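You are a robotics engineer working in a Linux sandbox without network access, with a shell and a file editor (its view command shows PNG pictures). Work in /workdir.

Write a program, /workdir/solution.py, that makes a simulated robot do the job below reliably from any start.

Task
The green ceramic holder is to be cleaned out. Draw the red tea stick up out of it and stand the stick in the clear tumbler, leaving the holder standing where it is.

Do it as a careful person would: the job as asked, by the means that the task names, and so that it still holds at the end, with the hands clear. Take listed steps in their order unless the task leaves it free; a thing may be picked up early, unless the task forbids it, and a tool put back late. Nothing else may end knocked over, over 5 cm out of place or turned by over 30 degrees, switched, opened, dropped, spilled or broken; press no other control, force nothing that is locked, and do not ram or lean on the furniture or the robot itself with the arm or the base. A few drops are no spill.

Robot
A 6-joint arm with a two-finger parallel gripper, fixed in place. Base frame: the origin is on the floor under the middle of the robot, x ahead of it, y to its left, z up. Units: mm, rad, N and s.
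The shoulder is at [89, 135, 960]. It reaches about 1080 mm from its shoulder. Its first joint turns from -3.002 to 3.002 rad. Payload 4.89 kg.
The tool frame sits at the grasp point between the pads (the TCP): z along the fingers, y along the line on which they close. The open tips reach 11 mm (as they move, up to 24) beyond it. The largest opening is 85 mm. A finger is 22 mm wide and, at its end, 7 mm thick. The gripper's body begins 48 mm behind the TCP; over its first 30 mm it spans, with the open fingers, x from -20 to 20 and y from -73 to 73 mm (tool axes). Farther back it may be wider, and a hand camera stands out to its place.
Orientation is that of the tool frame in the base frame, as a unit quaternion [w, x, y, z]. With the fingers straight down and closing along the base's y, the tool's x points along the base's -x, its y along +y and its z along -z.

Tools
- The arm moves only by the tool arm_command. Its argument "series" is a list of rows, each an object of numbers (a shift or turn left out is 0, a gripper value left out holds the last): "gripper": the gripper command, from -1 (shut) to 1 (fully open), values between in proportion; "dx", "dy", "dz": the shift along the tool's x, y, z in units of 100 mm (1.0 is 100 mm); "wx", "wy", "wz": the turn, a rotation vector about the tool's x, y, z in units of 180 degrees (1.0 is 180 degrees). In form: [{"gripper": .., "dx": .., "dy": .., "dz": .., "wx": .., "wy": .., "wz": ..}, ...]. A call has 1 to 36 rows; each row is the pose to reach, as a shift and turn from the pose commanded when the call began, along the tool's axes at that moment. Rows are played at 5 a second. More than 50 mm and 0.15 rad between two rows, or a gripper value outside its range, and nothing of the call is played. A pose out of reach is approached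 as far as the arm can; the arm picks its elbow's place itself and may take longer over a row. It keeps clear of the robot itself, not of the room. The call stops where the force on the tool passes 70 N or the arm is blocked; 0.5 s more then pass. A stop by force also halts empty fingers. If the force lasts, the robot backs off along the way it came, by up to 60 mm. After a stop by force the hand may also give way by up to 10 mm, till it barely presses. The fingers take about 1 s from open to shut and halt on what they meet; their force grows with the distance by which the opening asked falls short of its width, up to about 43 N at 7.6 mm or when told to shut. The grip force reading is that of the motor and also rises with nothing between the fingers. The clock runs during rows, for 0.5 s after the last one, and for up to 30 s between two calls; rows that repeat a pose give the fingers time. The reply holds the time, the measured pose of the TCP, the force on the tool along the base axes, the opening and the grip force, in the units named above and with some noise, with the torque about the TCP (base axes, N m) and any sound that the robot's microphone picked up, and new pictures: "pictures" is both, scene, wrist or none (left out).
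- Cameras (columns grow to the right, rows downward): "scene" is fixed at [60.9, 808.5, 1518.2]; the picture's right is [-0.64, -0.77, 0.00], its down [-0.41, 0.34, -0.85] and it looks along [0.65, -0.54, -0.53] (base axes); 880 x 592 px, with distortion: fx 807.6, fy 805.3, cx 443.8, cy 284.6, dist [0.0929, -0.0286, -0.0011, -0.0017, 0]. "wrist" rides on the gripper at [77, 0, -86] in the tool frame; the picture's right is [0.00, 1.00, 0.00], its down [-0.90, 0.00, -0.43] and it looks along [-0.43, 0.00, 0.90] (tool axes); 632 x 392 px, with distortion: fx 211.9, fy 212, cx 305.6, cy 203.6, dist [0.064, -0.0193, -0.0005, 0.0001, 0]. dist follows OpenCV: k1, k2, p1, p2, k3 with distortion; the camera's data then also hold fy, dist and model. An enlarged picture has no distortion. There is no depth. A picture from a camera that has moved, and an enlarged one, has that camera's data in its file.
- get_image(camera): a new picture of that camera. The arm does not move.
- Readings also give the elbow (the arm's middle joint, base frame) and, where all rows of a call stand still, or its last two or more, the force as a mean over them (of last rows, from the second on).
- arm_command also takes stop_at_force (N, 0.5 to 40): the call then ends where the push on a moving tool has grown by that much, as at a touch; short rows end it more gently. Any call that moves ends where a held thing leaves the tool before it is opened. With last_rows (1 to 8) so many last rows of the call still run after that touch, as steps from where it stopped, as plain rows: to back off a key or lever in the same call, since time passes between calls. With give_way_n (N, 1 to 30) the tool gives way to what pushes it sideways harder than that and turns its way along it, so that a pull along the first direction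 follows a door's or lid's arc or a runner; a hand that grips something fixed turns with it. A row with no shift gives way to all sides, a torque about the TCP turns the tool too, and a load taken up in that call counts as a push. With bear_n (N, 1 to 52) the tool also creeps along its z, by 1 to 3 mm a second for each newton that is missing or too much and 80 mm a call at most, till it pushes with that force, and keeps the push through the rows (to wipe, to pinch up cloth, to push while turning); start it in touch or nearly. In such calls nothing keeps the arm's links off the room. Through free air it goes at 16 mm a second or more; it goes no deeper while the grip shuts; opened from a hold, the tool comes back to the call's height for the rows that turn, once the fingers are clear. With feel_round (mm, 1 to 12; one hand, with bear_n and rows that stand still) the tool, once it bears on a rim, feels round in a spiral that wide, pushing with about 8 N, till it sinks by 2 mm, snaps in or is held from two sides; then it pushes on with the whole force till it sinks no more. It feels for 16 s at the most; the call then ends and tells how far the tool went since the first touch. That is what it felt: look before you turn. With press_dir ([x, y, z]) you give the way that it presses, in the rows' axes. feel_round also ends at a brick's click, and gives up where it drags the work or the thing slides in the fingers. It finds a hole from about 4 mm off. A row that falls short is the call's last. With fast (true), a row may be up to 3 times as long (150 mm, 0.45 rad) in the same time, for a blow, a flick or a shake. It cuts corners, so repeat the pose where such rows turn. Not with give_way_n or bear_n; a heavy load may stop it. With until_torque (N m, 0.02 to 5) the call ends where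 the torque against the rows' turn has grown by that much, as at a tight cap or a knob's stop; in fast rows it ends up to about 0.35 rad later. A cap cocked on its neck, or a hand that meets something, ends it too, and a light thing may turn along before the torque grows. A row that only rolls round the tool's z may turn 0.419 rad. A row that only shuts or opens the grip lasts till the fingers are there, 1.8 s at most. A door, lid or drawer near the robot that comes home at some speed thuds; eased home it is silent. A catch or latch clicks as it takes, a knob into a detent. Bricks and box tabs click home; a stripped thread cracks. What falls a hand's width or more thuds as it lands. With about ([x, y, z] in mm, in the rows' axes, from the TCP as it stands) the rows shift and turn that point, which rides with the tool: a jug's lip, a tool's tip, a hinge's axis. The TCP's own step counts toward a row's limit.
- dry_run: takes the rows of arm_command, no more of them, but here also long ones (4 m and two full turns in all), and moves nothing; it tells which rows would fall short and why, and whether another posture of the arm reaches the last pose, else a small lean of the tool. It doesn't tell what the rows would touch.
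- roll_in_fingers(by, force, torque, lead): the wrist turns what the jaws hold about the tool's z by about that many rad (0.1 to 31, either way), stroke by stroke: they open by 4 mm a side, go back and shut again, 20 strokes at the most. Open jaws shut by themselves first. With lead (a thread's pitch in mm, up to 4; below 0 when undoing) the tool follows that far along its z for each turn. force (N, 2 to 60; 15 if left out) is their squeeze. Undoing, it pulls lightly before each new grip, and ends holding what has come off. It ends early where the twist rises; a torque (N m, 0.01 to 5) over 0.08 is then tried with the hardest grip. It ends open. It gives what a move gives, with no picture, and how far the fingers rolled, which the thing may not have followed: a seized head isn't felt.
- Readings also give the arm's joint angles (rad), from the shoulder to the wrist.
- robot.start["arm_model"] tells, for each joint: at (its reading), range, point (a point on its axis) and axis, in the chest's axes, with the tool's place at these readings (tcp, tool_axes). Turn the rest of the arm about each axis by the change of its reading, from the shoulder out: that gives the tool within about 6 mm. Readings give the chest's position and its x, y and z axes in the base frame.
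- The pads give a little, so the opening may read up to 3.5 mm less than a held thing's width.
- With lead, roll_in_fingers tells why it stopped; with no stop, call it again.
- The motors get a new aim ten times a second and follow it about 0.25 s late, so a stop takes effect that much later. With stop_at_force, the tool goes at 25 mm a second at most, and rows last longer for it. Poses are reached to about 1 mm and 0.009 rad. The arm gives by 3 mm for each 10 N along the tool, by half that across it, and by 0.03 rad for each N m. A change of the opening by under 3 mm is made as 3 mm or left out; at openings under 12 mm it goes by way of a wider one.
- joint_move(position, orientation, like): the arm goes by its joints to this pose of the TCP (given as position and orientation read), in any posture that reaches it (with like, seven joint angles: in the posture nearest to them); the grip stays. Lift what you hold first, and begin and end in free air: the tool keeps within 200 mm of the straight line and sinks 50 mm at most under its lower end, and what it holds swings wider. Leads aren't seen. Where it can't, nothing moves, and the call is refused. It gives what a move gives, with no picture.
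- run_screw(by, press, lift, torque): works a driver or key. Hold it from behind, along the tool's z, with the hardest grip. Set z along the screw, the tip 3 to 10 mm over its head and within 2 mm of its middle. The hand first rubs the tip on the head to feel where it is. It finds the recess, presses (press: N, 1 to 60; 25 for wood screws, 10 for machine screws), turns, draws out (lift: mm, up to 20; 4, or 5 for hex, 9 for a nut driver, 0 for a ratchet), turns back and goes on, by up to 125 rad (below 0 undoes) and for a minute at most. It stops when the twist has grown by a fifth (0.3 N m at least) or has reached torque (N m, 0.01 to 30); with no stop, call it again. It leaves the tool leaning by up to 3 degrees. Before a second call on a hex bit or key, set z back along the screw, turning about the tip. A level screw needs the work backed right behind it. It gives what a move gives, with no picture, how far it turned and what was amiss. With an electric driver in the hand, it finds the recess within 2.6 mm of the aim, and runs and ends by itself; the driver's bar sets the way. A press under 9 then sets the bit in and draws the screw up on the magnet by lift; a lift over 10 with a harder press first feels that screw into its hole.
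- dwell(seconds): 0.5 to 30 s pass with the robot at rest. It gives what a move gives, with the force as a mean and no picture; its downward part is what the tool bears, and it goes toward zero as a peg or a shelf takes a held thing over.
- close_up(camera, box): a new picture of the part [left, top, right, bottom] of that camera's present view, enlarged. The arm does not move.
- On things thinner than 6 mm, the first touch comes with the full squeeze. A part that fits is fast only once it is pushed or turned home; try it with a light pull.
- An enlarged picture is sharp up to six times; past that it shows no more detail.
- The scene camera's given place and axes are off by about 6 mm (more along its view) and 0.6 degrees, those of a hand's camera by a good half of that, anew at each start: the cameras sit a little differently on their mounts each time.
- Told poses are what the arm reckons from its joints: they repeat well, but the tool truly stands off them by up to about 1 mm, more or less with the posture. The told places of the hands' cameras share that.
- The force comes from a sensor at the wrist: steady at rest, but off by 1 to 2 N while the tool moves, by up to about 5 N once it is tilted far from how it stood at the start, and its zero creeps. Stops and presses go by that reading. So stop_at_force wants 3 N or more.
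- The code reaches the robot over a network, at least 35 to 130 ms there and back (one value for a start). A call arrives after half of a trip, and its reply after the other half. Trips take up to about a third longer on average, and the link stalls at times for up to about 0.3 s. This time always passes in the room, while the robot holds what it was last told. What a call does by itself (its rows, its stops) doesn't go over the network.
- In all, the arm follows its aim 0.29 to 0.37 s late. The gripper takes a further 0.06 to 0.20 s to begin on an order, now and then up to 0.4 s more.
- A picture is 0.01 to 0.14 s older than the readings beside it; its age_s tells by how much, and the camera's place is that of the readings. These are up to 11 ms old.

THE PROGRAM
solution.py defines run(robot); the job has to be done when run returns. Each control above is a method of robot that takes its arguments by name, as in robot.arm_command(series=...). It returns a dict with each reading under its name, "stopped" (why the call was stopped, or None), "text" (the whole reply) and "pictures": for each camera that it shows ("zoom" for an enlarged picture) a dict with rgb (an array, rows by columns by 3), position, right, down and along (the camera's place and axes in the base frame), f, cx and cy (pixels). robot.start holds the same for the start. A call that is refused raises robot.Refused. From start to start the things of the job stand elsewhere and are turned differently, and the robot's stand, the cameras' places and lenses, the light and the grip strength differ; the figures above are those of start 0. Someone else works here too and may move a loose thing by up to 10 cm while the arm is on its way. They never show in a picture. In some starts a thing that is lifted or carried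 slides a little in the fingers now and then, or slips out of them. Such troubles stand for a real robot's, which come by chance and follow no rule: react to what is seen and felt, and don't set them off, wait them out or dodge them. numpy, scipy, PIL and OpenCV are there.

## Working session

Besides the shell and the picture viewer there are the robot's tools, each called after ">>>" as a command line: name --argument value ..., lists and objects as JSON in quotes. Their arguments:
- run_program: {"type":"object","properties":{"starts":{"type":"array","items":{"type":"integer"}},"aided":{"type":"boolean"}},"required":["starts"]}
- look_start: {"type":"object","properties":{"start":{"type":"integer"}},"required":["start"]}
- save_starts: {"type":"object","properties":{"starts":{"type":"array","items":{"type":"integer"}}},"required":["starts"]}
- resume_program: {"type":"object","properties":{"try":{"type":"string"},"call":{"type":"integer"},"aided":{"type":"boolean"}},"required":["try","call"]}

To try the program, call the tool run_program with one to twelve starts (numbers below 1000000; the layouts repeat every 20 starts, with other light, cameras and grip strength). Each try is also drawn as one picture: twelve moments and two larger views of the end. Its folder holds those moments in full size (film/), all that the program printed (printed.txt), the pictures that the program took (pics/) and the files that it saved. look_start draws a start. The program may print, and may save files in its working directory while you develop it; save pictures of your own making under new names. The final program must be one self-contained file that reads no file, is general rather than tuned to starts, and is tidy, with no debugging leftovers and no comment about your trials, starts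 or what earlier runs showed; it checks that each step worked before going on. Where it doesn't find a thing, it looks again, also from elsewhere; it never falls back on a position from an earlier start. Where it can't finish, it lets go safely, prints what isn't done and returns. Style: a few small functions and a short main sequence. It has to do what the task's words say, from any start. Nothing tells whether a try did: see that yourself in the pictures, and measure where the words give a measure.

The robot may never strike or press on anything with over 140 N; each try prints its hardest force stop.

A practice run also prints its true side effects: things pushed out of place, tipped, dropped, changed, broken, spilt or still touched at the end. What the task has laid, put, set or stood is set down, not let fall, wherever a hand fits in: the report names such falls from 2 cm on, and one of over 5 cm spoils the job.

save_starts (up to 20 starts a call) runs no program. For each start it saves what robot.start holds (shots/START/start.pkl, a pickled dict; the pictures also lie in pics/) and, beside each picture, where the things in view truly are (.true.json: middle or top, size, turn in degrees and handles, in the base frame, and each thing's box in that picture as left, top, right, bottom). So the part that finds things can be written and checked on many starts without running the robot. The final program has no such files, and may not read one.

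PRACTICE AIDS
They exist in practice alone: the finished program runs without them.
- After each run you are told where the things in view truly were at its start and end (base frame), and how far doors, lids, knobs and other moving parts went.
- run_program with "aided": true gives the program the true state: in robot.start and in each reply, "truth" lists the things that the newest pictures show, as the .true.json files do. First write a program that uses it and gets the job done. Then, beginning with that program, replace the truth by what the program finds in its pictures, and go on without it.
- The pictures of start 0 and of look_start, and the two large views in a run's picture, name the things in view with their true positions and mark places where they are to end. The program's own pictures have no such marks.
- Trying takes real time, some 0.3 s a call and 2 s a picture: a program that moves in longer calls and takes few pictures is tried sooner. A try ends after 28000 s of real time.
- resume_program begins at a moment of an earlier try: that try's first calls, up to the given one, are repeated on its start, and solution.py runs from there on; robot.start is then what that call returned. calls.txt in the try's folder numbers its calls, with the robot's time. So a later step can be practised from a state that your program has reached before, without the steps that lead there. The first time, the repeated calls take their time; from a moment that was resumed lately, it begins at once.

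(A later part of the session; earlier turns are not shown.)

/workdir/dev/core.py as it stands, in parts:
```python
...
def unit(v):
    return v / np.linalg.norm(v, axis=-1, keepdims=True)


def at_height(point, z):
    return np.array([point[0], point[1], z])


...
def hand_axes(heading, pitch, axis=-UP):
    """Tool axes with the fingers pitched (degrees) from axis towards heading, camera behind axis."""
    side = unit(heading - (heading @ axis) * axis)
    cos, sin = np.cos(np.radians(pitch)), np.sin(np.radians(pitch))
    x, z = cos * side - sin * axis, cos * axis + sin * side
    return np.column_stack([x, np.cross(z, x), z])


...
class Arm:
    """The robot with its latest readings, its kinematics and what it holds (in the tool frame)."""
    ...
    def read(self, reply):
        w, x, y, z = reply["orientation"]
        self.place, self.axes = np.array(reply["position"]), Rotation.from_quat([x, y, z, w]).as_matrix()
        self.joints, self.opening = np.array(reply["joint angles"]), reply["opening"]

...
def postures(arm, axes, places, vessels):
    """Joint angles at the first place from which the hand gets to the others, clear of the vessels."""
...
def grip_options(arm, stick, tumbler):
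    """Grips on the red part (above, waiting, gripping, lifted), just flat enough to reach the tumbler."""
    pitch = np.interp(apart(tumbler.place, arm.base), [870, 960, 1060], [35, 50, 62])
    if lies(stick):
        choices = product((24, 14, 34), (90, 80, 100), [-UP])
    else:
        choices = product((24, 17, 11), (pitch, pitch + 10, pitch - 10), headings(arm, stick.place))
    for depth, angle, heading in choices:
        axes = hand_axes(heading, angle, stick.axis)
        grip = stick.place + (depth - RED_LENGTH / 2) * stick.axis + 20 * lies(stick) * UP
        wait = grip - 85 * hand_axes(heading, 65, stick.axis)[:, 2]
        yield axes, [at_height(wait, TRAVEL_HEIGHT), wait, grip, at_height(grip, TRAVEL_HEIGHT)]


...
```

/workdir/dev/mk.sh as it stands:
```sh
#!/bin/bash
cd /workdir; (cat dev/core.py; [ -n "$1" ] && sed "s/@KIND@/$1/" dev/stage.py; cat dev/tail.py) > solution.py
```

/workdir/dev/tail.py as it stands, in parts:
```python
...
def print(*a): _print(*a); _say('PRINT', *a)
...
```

>>> run_program --starts '[1,2,4,7,9,6,12,18]' --aided true

```text
start 1: the program ran to its end; ended at 59 s after 81 calls; force stops 0; side effects: none; picture: runs/013_start1/film.png
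truly, at the start (base frame, mm): tea stick middle [482.0, 710.0, 946.0], turned -68.0 degrees; tumbler middle [848.0, 616.0, 924.0], turned -24.0 degrees; tea stick holder middle [477.0, 723.0, 915.0], turned -68.0 degrees; mug middle [195.0, 720.0, 928.0], turned -75.0 degrees; kettle switch middle [-12.0, 683.0, 918.0], turned to 0.0 degrees (shut 0.0, open 14.0); kettle lid middle [-64.0, 781.0, 1095.0], turned to -0.0 degrees (shut 0.0, open 82.0); mug middle [325.0, 720.0, 928.0], turned -110.0 degrees
truly, at the end (base frame, mm): tea stick middle [719.0, 707.0, 886.0], turned -59.0 degrees; tumbler middle [848.0, 616.0, 924.0], turned -24.0 degrees; tea stick holder middle [477.0, 723.0, 915.0], turned -68.0 degrees; night light middle [740.0, 767.0, 901.0], turned 96.0 degrees; sponge middle [610.0, 860.0, 895.0]; coaster middle [485.0, 860.0, 883.0], turned -75.0 degrees; mug middle [325.0, 720.0, 928.0], turned -110.0 degrees; spray bottle middle [625.0, 984.0, 1015.0], turned -15.0 degrees; water bottle middle [920.0, 900.0, 986.0], turned -90.0 degrees; pen middle [755.0, 950.0, 885.0], turned -78.0 degrees
truly, parts that move: kettle switch turns from 0 (shut) to 14 (open) degrees: 0 at the start, 0 to 0 on the way, 0 at the end; kettle lid turns from 0 (shut) to 82 (open) degrees: -0 at the start, -0 to -0 on the way, -0 at the end; spray bottle trigger turns from 0 (shut) to 20 (open) degrees: -0 at the start, -0 to -0 on the way, -0 at the end
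Setback: STAGED desk.
Setback: no grip on the stick is in reach and clear.
Setback: no grip on the stick is in reach and clear.
Setback: no grip on the stick is in reach and clear.
Setback: no grip on the stick is in reach and clear.
Setback: no grip on the stick is in reach and clear.
Setback: no grip on the stick is in reach and clear.
Not done: the stick was not seen standing in the tumbler.

start 2: the program ran to its end; ended at 65 s after 82 calls; force stops 0; side effects: none; picture: runs/013_start2/film.png
truly, at the start (base frame, mm): tea stick middle [630.0, 191.0, 946.0], turned -16.0 degrees; tumbler middle [1117.0, -28.0, 924.0], turned 78.0 degrees; tea stick holder middle [617.0, 195.0, 915.0], turned -16.0 degrees; mug middle [647.0, 442.0, 928.0], turned -120.0 degrees
truly, at the end (base frame, mm): tea stick middle [920.0, 109.0, 886.0], turned -63.0 degrees; tumbler middle [1117.0, -28.0, 924.0], turned 78.0 degrees; tea stick holder middle [617.0, 195.0, 915.0], turned -16.0 degrees; mug middle [739.0, 350.0, 928.0], turned -155.0 degrees; night light middle [1066.0, 90.0, 901.0], turned 51.0 degrees; sponge middle [1039.0, 247.0, 895.0]; coaster middle [951.0, 336.0, 883.0], turned -120.0 degrees; teaspoon middle [752.0, 455.0, 891.0], turned -45.0 degrees; mug middle [647.0, 442.0, 928.0], turned -120.0 degrees; teaspoon middle [774.0, 477.0, 891.0], turned -45.0 degrees
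truly, parts that move: kettle switch turns from 0 (shut) to 14 (open) degrees: 0 at the start, 0 to 0 on the way, 0 at the end
Setback: STAGED desk.
Setback: no grip on the stick is in reach and clear.
Setback: no grip on the stick is in reach and clear.
Setback: no grip on the stick is in reach and clear.
Setback: no grip on the stick is in reach and clear.
Setback: no grip on the stick is in reach and clear.
Setback: no grip on the stick is in reach and clear.
Not done: the stick was not seen standing in the tumbler.

start 4: the program ran to its end; ended at 118 s after 81 calls; force stops 0; side effects: none; picture: runs/013_start4/film.png
truly, at the start (base frame, mm): tea stick middle [274.0, 433.0, 946.0], turned -20.0 degrees; tumbler middle [689.0, 507.0, 924.0], turned 175.0 degrees; tea stick holder middle [261.0, 438.0, 915.0], turned -20.0 degrees; mug middle [95.0, 670.0, 928.0], turned -75.0 degrees; mug middle [225.0, 670.0, 928.0], turned -110.0 degrees; kettle lid middle [-164.0, 731.0, 1095.0], turned to -0.0 degrees (shut 0.0, open 82.0); kettle switch middle [-112.0, 633.0, 918.0], turned to 0.0 degrees (shut 0.0, open 14.0)
truly, at the end (base frame, mm): tea stick middle [701.0, 520.0, 951.0], turned -46.0 degrees; tumbler middle [689.0, 507.0, 924.0], turned 175.0 degrees; tea stick holder middle [261.0, 438.0, 915.0], turned -20.0 degrees; mug middle [225.0, 670.0, 928.0], turned -110.0 degrees
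truly, parts that move: kettle lid turns from 0 (shut) to 82 (open) degrees: -0 at the start, -0 to -0 on the way, -0 at the end; kettle switch turns from 0 (shut) to 14 (open) degrees: 0 at the start, 0 to 0 on the way, 0 at the end; spray bottle trigger turns from 0 (shut) to 20 (open) degrees: -0 at the start, -0 to -0 on the way, -0 at the end
Setback: STAGED desk.
The stick stands in the tumbler.

start 7: the program ran to its end; ended at 61 s after 81 calls; force stops 0; side effects: none; picture: runs/013_start7/film.png
truly, at the start (base frame, mm): tea stick middle [552.0, 634.0, 946.0], turned -169.0 degrees; tumbler middle [727.0, 376.0, 924.0], turned 69.0 degrees; tea stick holder middle [566.0, 637.0, 915.0], turned -169.0 degrees; mug middle [145.0, 720.0, 928.0], turned -75.0 degrees; mug middle [275.0, 720.0, 928.0], turned -110.0 degrees; kettle switch middle [-63.0, 683.0, 918.0], turned to 0.0 degrees (shut 0.0, open 14.0); kettle lid middle [-115.0, 781.0, 1095.0], turned to -0.0 degrees (shut 0.0, open 82.0)
truly, at the end (base frame, mm): tea stick middle [678.0, 562.0, 886.0], turned 154.0 degrees; tumbler middle [727.0, 376.0, 924.0], turned 69.0 degrees; tea stick holder middle [566.0, 637.0, 915.0], turned -168.0 degrees; night light middle [690.0, 767.0, 901.0], turned 96.0 degrees; top drawer middle [566.0, 544.0, 702.0], slid to 0.0 (shut 0.0, open 370.0)
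truly, parts that move: kettle switch turns from 0 (shut) to 14 (open) degrees: 0 at the start, 0 to 0 on the way, 0 at the end; kettle lid turns from 0 (shut) to 82 (open) degrees: -0 at the start, -0 to -0 on the way, -0 at the end; top drawer slides from 0 (shut) to 370 (open) mm: 0 at the start, 0 to 0 on the way, 0 at the end; spray bottle trigger turns from 0 (shut) to 20 (open) degrees: -0 at the start, -0 to -0 on the way, -0 at the end
Setback: STAGED desk.
Setback: no grip on the stick is in reach and clear.
Setback: no grip on the stick is in reach and clear.
Setback: no grip on the stick is in reach and clear.
Setback: no grip on the stick is in reach and clear.
Setback: no grip on the stick is in reach and clear.
Setback: no grip on the stick is in reach and clear.
Not done: the stick was not seen standing in the tumbler.

start 9: the program ran to its end; ended at 123 s after 83 calls; force stops 0; side effects: none; picture: runs/013_start9/film.png
truly, at the start (base frame, mm): tea stick middle [157.0, 442.0, 946.0], turned 157.0 degrees; tumbler middle [608.0, 667.0, 924.0], turned 8.0 degrees; tea stick holder middle [170.0, 437.0, 915.0], turned 157.0 degrees
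truly, at the end (base frame, mm): tea stick middle [614.0, 676.0, 947.0], turned 106.0 degrees; tumbler middle [608.0, 667.0, 924.0], turned 8.0 degrees; tea stick holder middle [170.0, 437.0, 915.0], turned 157.0 degrees
truly, parts that move: spray bottle trigger turns from 0 (shut) to 20 (open) degrees: -0 at the start, -0 to -0 on the way, -0 at the end
Setback: STAGED desk.
The stick stands in the tumbler.

start 6: the program ran to its end; ended at 93 s after 81 calls; force stops 0; side effects: none; picture: runs/013_start6/film.png
truly, at the start (base frame, mm): tea stick middle [333.0, 529.0, 946.0], turned 24.0 degrees; tumbler middle [514.0, 380.0, 924.0], turned -36.0 degrees; tea stick holder middle [320.0, 523.0, 915.0], turned 24.0 degrees
truly, at the end (base frame, mm): tea stick middle [518.0, 390.0, 947.0], turned -4.0 degrees; tumbler middle [514.0, 380.0, 924.0], turned -36.0 degrees; tea stick holder middle [320.0, 523.0, 915.0], turned 24.0 degrees; mug middle [275.0, 720.0, 928.0], turned -110.0 degrees; mug middle [145.0, 720.0, 928.0], turned -75.0 degrees
truly, parts that move: top drawer slides from 0 (shut) to 370 (open) mm: 0 at the start, 0 to 0 on the way, 0 at the end; kettle switch turns from 0 (shut) to 14 (open) degrees: 0 at the start, 0 to 0 on the way, 0 at the end; spray bottle trigger turns from 0 (shut) to 20 (open) degrees: -0 at the start, -0 to -0 on the way, -0 at the end; middle drawer slides from 0 (shut) to 370 (open) mm: 0 at the start, 0 to 0 on the way, 0 at the end
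Setback: STAGED desk.
The stick stands in the tumbler.

start 12: the program ran to its end; ended at 103 s after 80 calls; force stops 0; side effects: none; picture: runs/013_start12/film.png
truly, at the start (base frame, mm): tea stick middle [285.0, 527.0, 946.0], turned 42.0 degrees; tumbler middle [755.0, 626.0, 924.0], turned 64.0 degrees; tea stick holder middle [274.0, 518.0, 915.0], turned 42.0 degrees
truly, at the end (base frame, mm): tea stick middle [759.0, 636.0, 947.0], turned 174.0 degrees; tumbler middle [755.0, 626.0, 924.0], turned 64.0 degrees; tea stick holder middle [274.0, 518.0, 915.0], turned 42.0 degrees; mug middle [325.0, 770.0, 928.0], turned -110.0 degrees
truly, parts that move: kettle switch turns from 0 (shut) to 14 (open) degrees: 0 at the start, 0 to 0 on the way, 0 at the end; top drawer slides from 0 (shut) to 370 (open) mm: 0 at the start, 0 to 0 on the way, 0 at the end
Setback: STAGED desk.
The stick stands in the tumbler.

start 18: the program ran to its end; ended at 62 s after 82 calls; force stops 0; side effects: none; picture: runs/013_start18/film.png
truly, at the start (base frame, mm): tea stick middle [554.0, 695.0, 946.0], turned 120.0 degrees; tumbler middle [474.0, 434.0, 924.0], turned 147.0 degrees; tea stick holder middle [561.0, 683.0, 915.0], turned 120.0 degrees
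truly, at the end (base frame, mm): tea stick middle [572.0, 593.0, 886.0], turned 116.0 degrees; tumbler middle [474.0, 434.0, 924.0], turned 147.0 degrees; tea stick holder middle [561.0, 683.0, 915.0], turned 120.0 degrees; mug middle [275.0, 770.0, 928.0], turned -110.0 degrees; night light middle [690.0, 817.0, 901.0], turned 96.0 degrees
truly, parts that move: top drawer slides from 0 (shut) to 370 (open) mm: 0 at the start, 0 to 0 on the way, 0 at the end
Setback: STAGED desk.
Setback: no grip on the stick is in reach and clear.
Setback: no grip on the stick is in reach and clear.
Setback: no grip on the stick is in reach and clear.
Setback: no grip on the stick is in reach and clear.
Setback: no grip on the stick is in reach and clear.
Setback: no grip on the stick is in reach and clear.
Not done: the stick was not seen standing in the tumbler.
```

```bash
cd /workdir; cat > dev/reach_down.py <<'EOF'
import pickle,sys
sys.path.insert(0,'dev')
from core import *
st=pickle.load(open('shots/18/start.pkl','rb'))
arm=Arm(SimpleNamespace(start=st))
for pitch in (-10,0,10,20,30):
  for z in (905,990,1050,1100):
    out=[]
    for flip in (1,-1):
        best=0
        for d in range(700,1100,10):
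            h=unit(np.array([.65,.76,0])); p=at_height(arm.base+d*h,z)
            ax=hand_axes(h,pitch)@np.diag([flip,flip,1])
            if any(True for _ in postures(arm,ax,[p],())): best=d
        out.append(best)
    print(pitch,z,out)
EOF
python dev/reach_down.py; sed -n '/STAGED/,$p' runs/013_start18/log.txt | cut -c1-200 | head -22;  sed -n '/STAGED/,$p' runs/013_start4/log.txt | cut -c1-200 | grep -v -E "get_im|close_up"
```

```text
-10 905 [850, 850]
-10 990 [830, 830]
-10 1050 [800, 800]
-10 1100 [780, 780]
0 905 [900, 900]
0 990 [880, 880]
0 1050 [850, 850]
0 1100 [830, 830]
10 905 [950, 950]
10 990 [920, 920]
10 1050 [900, 900]
10 1100 [880, 880]
20 905 [990, 990]
20 990 [970, 970]
20 1050 [950, 950]
20 1100 [930, 930]
30 905 [1020, 1020]
30 990 [1010, 1010]
30 1050 [990, 990]
30 1100 [970, 970]
PRINT Setback: STAGED desk.
30 arm 3  41.1 [525.1, 556.8, 1099.9] [2.3, 0.9, -0.5] 30.4  ('tea s', [572.0, 593.0, 886.0], 90)
31 arm 1  42.5 [525.0, 556.9, 1099.9] [2.2, 0.8, -0.6] 40.3  ('tea s', [572.0, 593.0, 886.0], 90)
32 dry_run every row is in reach
33 arm 4  44.1 [458.2, 430.9, 1099.6] [2.3, 1.5, -0.8] 40.3  ('tea s', [572.0, 593.0, 886.0], 90)
   approach (array([ 0.33,  0.62, -0.71]), array([ 458.85,  430.76, 1100.  ]))
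34 get_image {'camera': 'wrist'}
35 close_up {'camera': 'wrist', 'box': [277, 110, 383, 175]}
   fit_stick (array([603.58, 606.17, 891.8 ]), array([ 0.88,  0.45, -0.11]), 0.19)
   point_to_foot [-0.9  -0.43  0.  ]
36 dry_run every row is in reach
37 arm 2  45.8 [517.2, 454.8, 1100.1] [1.6, 1.3, -0.6] 40.3  ('tea s', [572.0, 593.0, 886.0], 90)
   approach (array([ 0.35,  0.61, -0.71]), array([ 517.18,  454.32, 1100.  ]))
38 get_image {'camera': 'wrist'}
39 close_up {'camera': 'wrist', 'box': [252, 133, 358, 199]}
   fit_stick (array([608.1 , 614.96, 872.93]), array([-0.91, -0.4 , -0.08]), 0.12)
   point_to_foot [-0.91 -0.42  0.  ]
40 get_image {'camera': 'wrist'}
   match_holder (0.34, array([555.47, 668.69, 950.  ]))
41 get_image {'camera': 'wrist'}
   match_tumbler (0.73, array([471.52, 432.49, 968.  ]))
42 close_up {'camera': 'wrist', 'box': [218, 250, 339, 389]}
PRINT Setback: STAGED desk.
29 arm 3  39.2 [478.6, 468.5, 1100.6] [-0.6, -0.2, 0.7] 30.4  ('tea s', [527.0, 509.0, 886.0], 90)
30 arm 1  40.5 [478.6, 468.5, 1100.6] [-0.5, -0.1, 0.5] 40.5  ('tea s', [527.0, 509.0, 886.0], 90)
31 dry_run every row is in reach
32 arm 4  42.1 [416.5, 342.0, 1098.9] [0.2, -0.3, 0.9] 40.5  ('tea s', [527.0, 509.0, 886.0], 90)
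   approach (array([ 0.31,  0.63, -0.71]), array([ 415.9 ,  341.45, 1100.  ]))
   fit_stick (array([556.27, 524.72, 889.64]), array([ 0.85,  0.5 , -0.14]), 0.16)
   point_to_foot [-0.89 -0.47  0.  ]
35 dry_run every row is in reach
36 arm 2  43.5 [465.0, 374.2, 1100.2] [0.1, -1.1, 1.5] 40.5  ('tea s', [527.0, 509.0, 886.0], 90)
   approach (array([ 0.37,  0.6 , -0.71]), array([ 464.73,  374.14, 1100.  ]))
   fit_stick (array([562.6 , 536.13, 866.69]), array([-0.89, -0.44, -0.09]), 0.15)
   point_to_foot [-0.88 -0.47  0.  ]
   match_holder (-0.06, array([497.09, 505.89, 950.  ]))
   match_tumbler (0.93, array([685.79, 507.18, 968.  ]))
   match_tumbler (1.0, array([685.79, 507.18, 968.  ]))
42 dry_run every row is in reach
43 arm 30  51.0 [562.4, 449.9, 1118.4] [-0.5, -0.3, 0.8] 40.5  ('tea s', [527.0, 509.0, 886.0], 90)
44 arm 30  57.7 [594.2, 529.3, 1105.7] [-0.1, -0.3, 0.0] 40.5  ('tea s', [527.0, 509.0, 886.0], 90)
45 arm 7  59.8 [591.7, 545.7, 1100.4] [0.1, -0.5, 0.3] 40.5  ('tea s', [527.0, 509.0, 886.0], 90)
   approach (array([-0., -0., -1.]), array([ 560.19,  528.53, 1100.  ]))
46 arm 5  61.6 [591.8, 544.7, 982.6] [-0.1, 0.3, 0.0] 40.5  ('tea s', [527.0, 509.0, 886.0], 90)
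   fit_stick (array([556.47, 528.92, 885.46]), array([ 0.89,  0.46, -0.02]), 0.04)
   point_to_foot [-0.89 -0.46  0.  ]
49 arm 15 6 65.5 [560.1, 531.2, 920.6] [-0.1, -0.1, 0.5] 40.5  ('tea s', [527.0, 509.0, 886.0], 90)
50 arm 24 4 70.0 [560.0, 530.8, 902.4] [0.3, -0.1, 1.0] 40.5 stopped in row 19: the force on the tool changed by as much as was asked; the commanded pose now lies on the r ('tea s', [527.0, 509.0, 886
51 arm 1  70.9 [560.1, 530.8, 904.6] [0.2, 0.1, 0.5] 40.5  ('tea s', [527.0, 509.0, 886.0], 90)
52 arm 1  72.4 [560.1, 530.9, 904.6] [0.1, -0.1, 0.0] 12.4  ('tea s', [525.0, 512.0, 886.0], 90)
53 arm 16 8 76.3 [560.6, 530.4, 979.9] [-0.1, 0.4, -0.3] 12.0  ('tea s', [525.0, 512.0, 962.0], 90)
54 arm 5  78.1 [560.0, 529.7, 1099.8] [-0.3, 0.4, -0.6] 12.0  ('tea s', [525.0, 511.0, 1081.0], 90)
55 dry_run every row is in reach
56 arm 30  84.9 [607.9, 486.7, 1099.4] [-0.3, -0.2, 0.7] 12.0  ('tea s', [632.0, 523.0, 1094.0], 107)
57 arm 30  91.6 [611.3, 422.2, 1099.9] [0.1, -0.7, 0.8] 12.0  ('tea s', [624.0, 398.0, 1064.0], 57)
58 arm 8  94.0 [602.1, 404.5, 1100.3] [0.1, -1.2, 1.0] 12.0  ('tea s', [593.0, 394.0, 1058.0], 42)
   approach (array([ 0.44,  0.55, -0.71]), array([ 602.31,  404.  , 1100.  ]))
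   match_tumbler (0.98, array([686.39, 508.75, 968.  ]))
   match_tumbler (1.0, array([686.39, 507.75, 968.  ]))
61 dry_run every row is in reach
62 arm 6  96.2 [687.4, 509.0, 1100.4] [0.0, -1.3, 1.4] 12.0  ('tea s', [692.0, 514.0, 1057.0], 15)
   approach (array([ 0.6 ,  0.74, -0.31]), array([687.57, 509.21, 994.08]))
63 arm 1  97.3 [687.3, 509.0, 1100.1] [0.0, -1.5, 1.2] 12.0  ('tea s', [692.0, 514.0, 1056.0], 15)
   match_tumbler (0.18, array([534.45, 886.02, 968.  ]))
   match_tumbler (-0.01, array([533.45, 892.02, 968.  ]))
66 arm 19 6 102.1 [687.3, 509.0, 1009.0] [0.1, -0.8, 1.3] 12.0  ('tea s', [692.0, 514.0, 964.0], 14)
67 arm 20 4 105.0 [687.0, 509.0, 999.4] [-0.1, -1.2, 2.8] 12.0 stopped in row 11: the force on the tool changed by as much as was asked; the commanded pose now lies on the r ('tea s', [691.0, 514.0, 9
68 arm 4  106.9 [687.3, 509.9, 999.0] [-0.5, -1.3, 1.2] 30.4  ('tea s', [701.0, 520.0, 951.0], 25)
69 arm 6  108.8 [687.3, 509.0, 1049.5] [0.1, -1.7, 1.4] 30.4  ('tea s', [701.0, 520.0, 951.0], 25)
70 arm 3  110.2 [687.5, 509.4, 1099.5] [0.1, -1.5, 1.5] 30.4  ('tea s', [701.0, 520.0, 951.0], 25)
71 arm 1  111.5 [687.5, 509.4, 1099.7] [0.1, -1.5, 1.3] 40.5  ('tea s', [701.0, 520.0, 951.0], 25)
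72 dry_run every row is in reach
73 arm 6  113.5 [596.7, 397.7, 1099.5] [0.1, -1.0, 0.9] 40.5  ('tea s', [701.0, 520.0, 951.0], 25)
   approach (array([ 0.44,  0.55, -0.71]), array([ 597.24,  397.88, 1100.  ]))
   fit_stick (array([711.46, 531.92, 981.65]), array([-0.33, -0.29, -0.9 ]), 0.04)
   point_to_foot [-0.33 -0.29 -0.9 ]
   match_holder (0.03, array([684.46, 491.92, 950.  ]))
   match_tumbler (0.88, array([686.36, 508.29, 968.  ]))
   match_tumbler (0.92, array([686.36, 507.29, 968.  ]))
PRINT The stick stands in the tumbler.
79 dry_run every row is in reach
80 arm 14  117.7 [298.7, 296.3, 1102.0] [-0.6, -0.2, 1.1] 40.5  ('tea s', [701.0, 520.0, 951.0], 25)
   approach (array([-0.19,  0.68, -0.71]), array([ 297.52,  296.98, 1100.  ]))
   match_holder (0.91, array([259.33, 433.34, 950.  ]))
```

View /workdir/runs/013_start4/film.png

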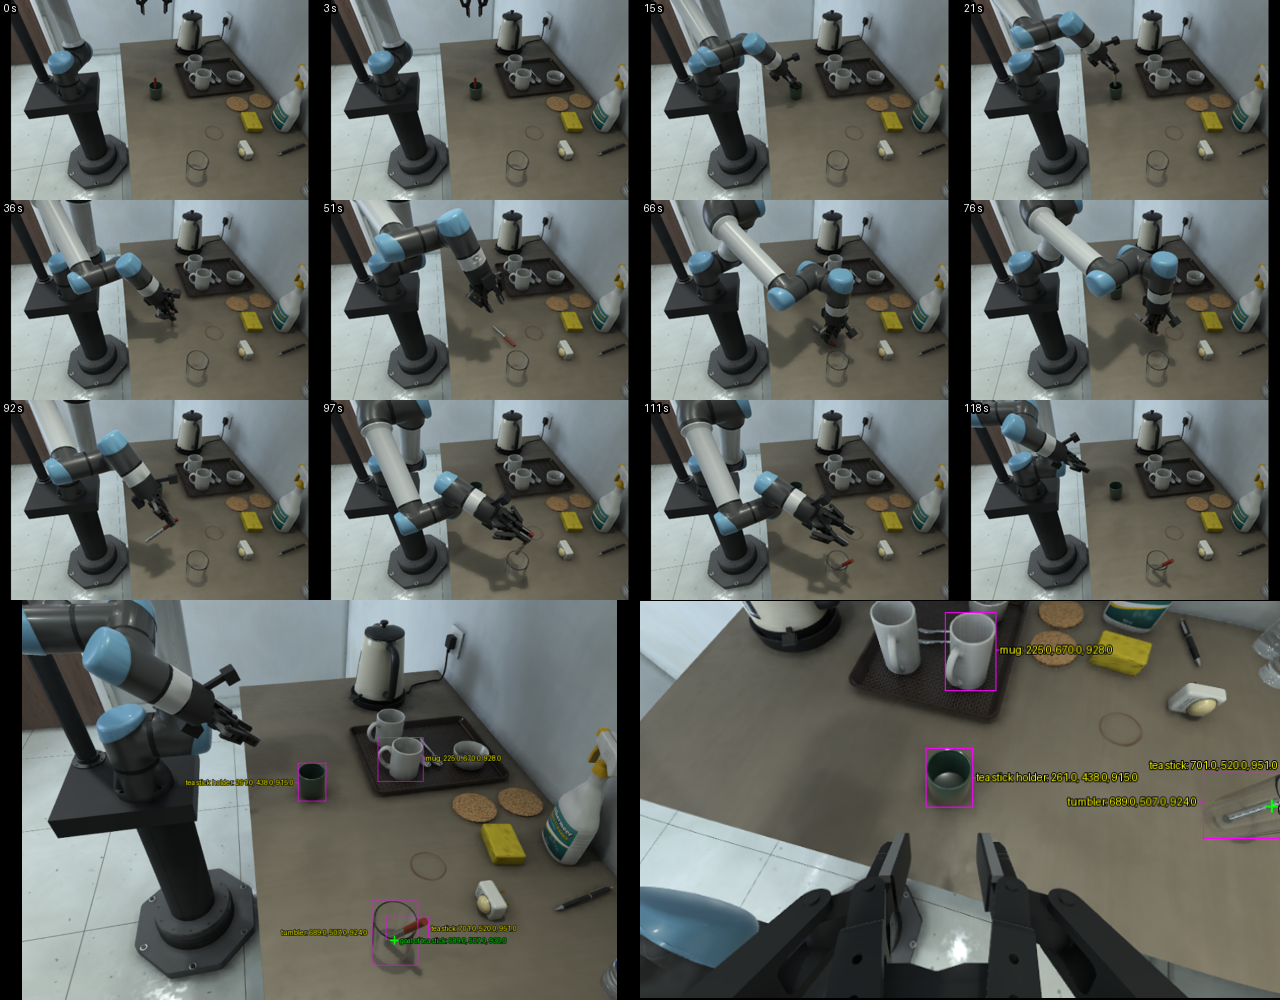

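```bash
cd /workdir; python - <<'EOF'
p='dev/core.py'; s=open(p).read()
a="wait = grip - 85 * hand_axes(heading, 65, stick.axis)[:, 2]"
assert s.count(a)==1
s=s.replace(a,"wait = grip - 85 * hand_axes(heading, max(angle, 65), stick.axis)[:, 2]")
open(p,'w').write(s)
EOF
dev/mk.sh holder
```

```text
(no output)
```

>>> run_program --starts '[0,1,2,3,4,7,9,11,13,16]' --aided true

```text
start 0: the program ran to its end; ended at 95 s after 71 calls; force stops 0; side effects: none; picture: runs/014_start0/film.png
truly, at the start (base frame, mm): tea stick middle [627.0, 413.0, 946.0], turned 158.0 degrees; tumbler middle [684.0, 618.0, 924.0], turned -62.0 degrees; tea stick holder middle [640.0, 408.0, 915.0], turned 158.0 degrees
truly, at the end (base frame, mm): tea stick middle [676.0, 597.0, 954.0], turned 83.0 degrees; tumbler middle [684.0, 618.0, 924.0], turned -62.0 degrees; tea stick holder middle [641.0, 406.0, 915.0], turned 157.0 degrees
truly, parts that move: top drawer slides from 0 (shut) to 370 (open) mm: 0 at the start, 0 to 0 on the way, 0 at the end
Setback: STAGED holder.
The stick stands in the tumbler.

start 1: the program ran to its end; ended at 84 s after 71 calls; force stops 0; side effects: none; picture: runs/014_start1/film.png
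truly, at the start (base frame, mm): tea stick middle [482.0, 710.0, 946.0], turned -68.0 degrees; tumbler middle [848.0, 616.0, 924.0], turned -24.0 degrees; tea stick holder middle [477.0, 723.0, 915.0], turned -68.0 degrees; mug middle [195.0, 720.0, 928.0], turned -75.0 degrees; kettle switch middle [-12.0, 683.0, 918.0], turned to 0.0 degrees (shut 0.0, open 14.0); kettle lid middle [-64.0, 781.0, 1095.0], turned to -0.0 degrees (shut 0.0, open 82.0); mug middle [325.0, 720.0, 928.0], turned -110.0 degrees
truly, at the end (base frame, mm): tea stick middle [848.0, 621.0, 954.0], turned -102.0 degrees; tumbler middle [848.0, 616.0, 924.0], turned -24.0 degrees; tea stick holder middle [477.0, 723.0, 915.0], turned -68.0 degrees; mug middle [325.0, 720.0, 928.0], turned -110.0 degrees; mug middle [195.0, 720.0, 928.0], turned -75.0 degrees; teaspoon middle [260.0, 803.0, 891.0], turned 0.0 degrees; coaster middle [485.0, 860.0, 883.0], turned -75.0 degrees; tea tray middle [260.0, 815.0, 889.0], turned -90.0 degrees; teaspoon middle [260.0, 835.0, 891.0], turned 0.0 degrees; sponge middle [610.0, 860.0, 895.0]; sugar dish middle [325.0, 915.0, 906.0], turned -90.0 degrees; night light middle [740.0, 767.0, 901.0], turned 96.0 degrees
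truly, parts that move: kettle switch turns from 0 (shut) to 14 (open) degrees: 0 at the start, 0 to 0 on the way, 0 at the end; kettle lid turns from 0 (shut) to 82 (open) degrees: -0 at the start, -0 to -0 on the way, -0 at the end; spray bottle trigger turns from 0 (shut) to 20 (open) degrees: -0 at the start, -0 to -0 on the way, -0 at the end
Setback: STAGED holder.
The stick stands in the tumbler.

start 2: the program ran to its end; ended at 89 s after 72 calls; force stops 0; side effects: none; picture: runs/014_start2/film.png
truly, at the start (base frame, mm): tea stick middle [630.0, 191.0, 946.0], turned -16.0 degrees; tumbler middle [1117.0, -28.0, 924.0], turned 78.0 degrees; tea stick holder middle [617.0, 195.0, 915.0], turned -16.0 degrees; mug middle [647.0, 442.0, 928.0], turned -120.0 degrees
truly, at the end (base frame, mm): tea stick middle [1115.0, -27.0, 954.0], turned -3.0 degrees; tumbler middle [1117.0, -28.0, 924.0], turned 78.0 degrees; tea stick holder middle [617.0, 195.0, 915.0], turned -16.0 degrees; mug middle [739.0, 350.0, 928.0], turned -155.0 degrees; mug middle [647.0, 442.0, 928.0], turned -120.0 degrees
truly, parts that move: kettle switch turns from 0 (shut) to 14 (open) degrees: 0 at the start, 0 to 0 on the way, 0 at the end; kettle lid turns from 0 (shut) to 82 (open) degrees: -0 at the start, -0 to -0 on the way, -0 at the end
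Setback: STAGED holder.
The stick stands in the tumbler.

start 3: the program ran to its end; ended at 76 s after 54 calls; force stops 0; side effects: tea stick is still touched; picture: runs/014_start3/film.png
truly, at the start (base frame, mm): tea stick middle [673.0, 493.0, 946.0], turned 5.0 degrees; tumbler middle [541.0, 441.0, 924.0], turned -44.0 degrees; tea stick holder middle [659.0, 492.0, 915.0], turned 5.0 degrees
truly, at the end (base frame, mm): tea stick middle [700.0, 513.0, 1040.0], turned -21.0 degrees; tumbler middle [541.0, 441.0, 924.0], turned -44.0 degrees; tea stick holder middle [659.0, 491.0, 915.0], turned 4.0 degrees; night light middle [690.0, 817.0, 901.0], turned 96.0 degrees; serving tray middle [1094.0, 593.0, 889.0], turned -123.0 degrees
truly, parts that move: top drawer slides from 0 (shut) to 370 (open) mm: 0 at the start, 0 to 0 on the way, 0 at the end
Setback: STAGED holder.
Setback: the arm fell short of its aim.
Setback: the arm fell short of its aim.
Setback: the arm fell short of its aim.
Setback: the arm fell short of its aim.
Setback: the arm fell short of its aim.
Setback: the arm fell short of its aim.
Not done: the stick was not seen standing in the tumbler.
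Could not finish off: the arm fell short of its aim.

start 4: the program ran to its end; ended at 87 s after 71 calls; force stops 0; side effects: none; picture: runs/014_start4/film.png
truly, at the start (base frame, mm): tea stick middle [274.0, 433.0, 946.0], turned -20.0 degrees; tumbler middle [689.0, 507.0, 924.0], turned 175.0 degrees; tea stick holder middle [261.0, 438.0, 915.0], turned -20.0 degrees; mug middle [95.0, 670.0, 928.0], turned -75.0 degrees; mug middle [225.0, 670.0, 928.0], turned -110.0 degrees; kettle lid middle [-164.0, 731.0, 1095.0], turned to -0.0 degrees (shut 0.0, open 82.0); kettle switch middle [-112.0, 633.0, 918.0], turned to 0.0 degrees (shut 0.0, open 14.0)
truly, at the end (base frame, mm): tea stick middle [703.0, 522.0, 953.0], turned -134.0 degrees; tumbler middle [689.0, 507.0, 924.0], turned 175.0 degrees; tea stick holder middle [249.0, 438.0, 915.0], turned -23.0 degrees; mug middle [225.0, 670.0, 928.0], turned -110.0 degrees
truly, parts that move: kettle lid turns from 0 (shut) to 82 (open) degrees: -0 at the start, -0 to -0 on the way, -0 at the end; kettle switch turns from 0 (shut) to 14 (open) degrees: 0 at the start, 0 to 0 on the way, 0 at the end
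Setback: STAGED holder.
The stick stands in the tumbler.

start 7: the program ran to its end; ended at 86 s after 71 calls; force stops 0; side effects: none; picture: runs/014_start7/film.png
truly, at the start (base frame, mm): tea stick middle [552.0, 634.0, 946.0], turned -169.0 degrees; tumbler middle [727.0, 376.0, 924.0], turned 69.0 degrees; tea stick holder middle [566.0, 637.0, 915.0], turned -169.0 degrees; mug middle [145.0, 720.0, 928.0], turned -75.0 degrees; mug middle [275.0, 720.0, 928.0], turned -110.0 degrees; kettle switch middle [-63.0, 683.0, 918.0], turned to 0.0 degrees (shut 0.0, open 14.0); kettle lid middle [-115.0, 781.0, 1095.0], turned to -0.0 degrees (shut 0.0, open 82.0)
truly, at the end (base frame, mm): tea stick middle [726.0, 375.0, 955.0], turned -146.0 degrees; tumbler middle [727.0, 376.0, 924.0], turned 69.0 degrees; tea stick holder middle [566.0, 637.0, 915.0], turned -169.0 degrees; mug middle [275.0, 720.0, 928.0], turned -110.0 degrees; night light middle [690.0, 767.0, 901.0], turned 96.0 degrees; top drawer middle [566.0, 544.0, 702.0], slid to 0.0 (shut 0.0, open 370.0); sponge middle [560.0, 860.0, 895.0]; coaster middle [435.0, 860.0, 883.0], turned -75.0 degrees
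truly, parts that move: kettle switch turns from 0 (shut) to 14 (open) degrees: 0 at the start, 0 to 0 on the way, 0 at the end; kettle lid turns from 0 (shut) to 82 (open) degrees: -0 at the start, -0 to -0 on the way, -0 at the end; top drawer slides from 0 (shut) to 370 (open) mm: 0 at the start, 0 to 0 on the way, 0 at the end; spray bottle trigger turns from 0 (shut) to 20 (open) degrees: -0 at the start, -0 to -0 on the way, -0 at the end
Setback: STAGED holder.
The stick stands in the tumbler.

start 9: the program ran to its end; ended at 90 s after 73 calls; force stops 0; side effects: none; picture: runs/014_start9/film.png
truly, at the start (base frame, mm): tea stick middle [157.0, 442.0, 946.0], turned 157.0 degrees; tumbler middle [608.0, 667.0, 924.0], turned 8.0 degrees; tea stick holder middle [170.0, 437.0, 915.0], turned 157.0 degrees
truly, at the end (base frame, mm): tea stick middle [606.0, 664.0, 954.0], turned 60.0 degrees; tumbler middle [608.0, 667.0, 924.0], turned 8.0 degrees; tea stick holder middle [172.0, 437.0, 915.0], turned 157.0 degrees
truly, parts that move: top drawer slides from 0 (shut) to 370 (open) mm: 0 at the start, 0 to 0 on the way, 0 at the end
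Setback: STAGED holder.
The stick stands in the tumbler.

start 11: the program ran to its end; ended at 85 s after 73 calls; force stops 0; side effects: none; picture: runs/014_start11/film.png
truly, at the start (base frame, mm): tea stick middle [596.0, 436.0, 946.0], turned -5.0 degrees; tumbler middle [688.0, 440.0, 924.0], turned -89.0 degrees; tea stick holder middle [582.0, 437.0, 915.0], turned -5.0 degrees
truly, at the end (base frame, mm): tea stick middle [687.0, 441.0, 954.0], turned -19.0 degrees; tumbler middle [688.0, 440.0, 924.0], turned -88.0 degrees; tea stick holder middle [580.0, 437.0, 915.0], turned -6.0 degrees
truly, parts that move: top drawer slides from 0 (shut) to 370 (open) mm: 0 at the start, 0 to 0 on the way, 0 at the end
Setback: STAGED holder.
The stick stands in the tumbler.

start 13: the program ran to its end; ended at 130 s after 117 calls; force stops 0; side effects: none; picture: runs/014_start13/film.png
truly, at the start (base frame, mm): tea stick middle [339.0, 547.0, 946.0], turned 55.0 degrees; tumbler middle [731.0, 778.0, 924.0], turned 173.0 degrees; tea stick holder middle [331.0, 536.0, 915.0], turned 55.0 degrees
truly, at the end (base frame, mm): tea stick middle [330.0, 523.0, 938.0], turned 61.0 degrees; tumbler middle [731.0, 778.0, 924.0], turned 173.0 degrees; tea stick holder middle [331.0, 536.0, 915.0], turned 55.0 degrees; mug middle [225.0, 770.0, 928.0], turned -110.0 degrees
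truly, parts that move: top drawer slides from 0 (shut) to 370 (open) mm: 0 at the start, 0 to 0 on the way, 0 at the end
Setback: STAGED holder.
Setback: the stick is not where it was.
Setback: the stick is not where it was.
Setback: the stick is not where it was.
Setback: the stick is not where it was.
Setback: the stick is not where it was.
Setback: the stick is not where it was.
Not done: the stick was not seen standing in the tumbler.

start 16: the program ran to its end; ended at 84 s after 73 calls; force stops 0; side effects: none; picture: runs/014_start16/film.png
truly, at the start (base frame, mm): tea stick middle [651.0, 425.0, 946.0], turned -71.0 degrees; tumbler middle [699.0, 533.0, 924.0], turned 94.0 degrees; tea stick holder middle [646.0, 438.0, 915.0], turned -71.0 degrees
truly, at the end (base frame, mm): tea stick middle [700.0, 535.0, 954.0], turned -102.0 degrees; tumbler middle [699.0, 533.0, 924.0], turned 94.0 degrees; tea stick holder middle [646.0, 437.0, 915.0], turned -70.0 degrees
truly, parts that move: top drawer slides from 0 (shut) to 370 (open) mm: 0 at the start, 0 to 0 on the way, 0 at the end
Setback: STAGED holder.
The stick stands in the tumbler.
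```

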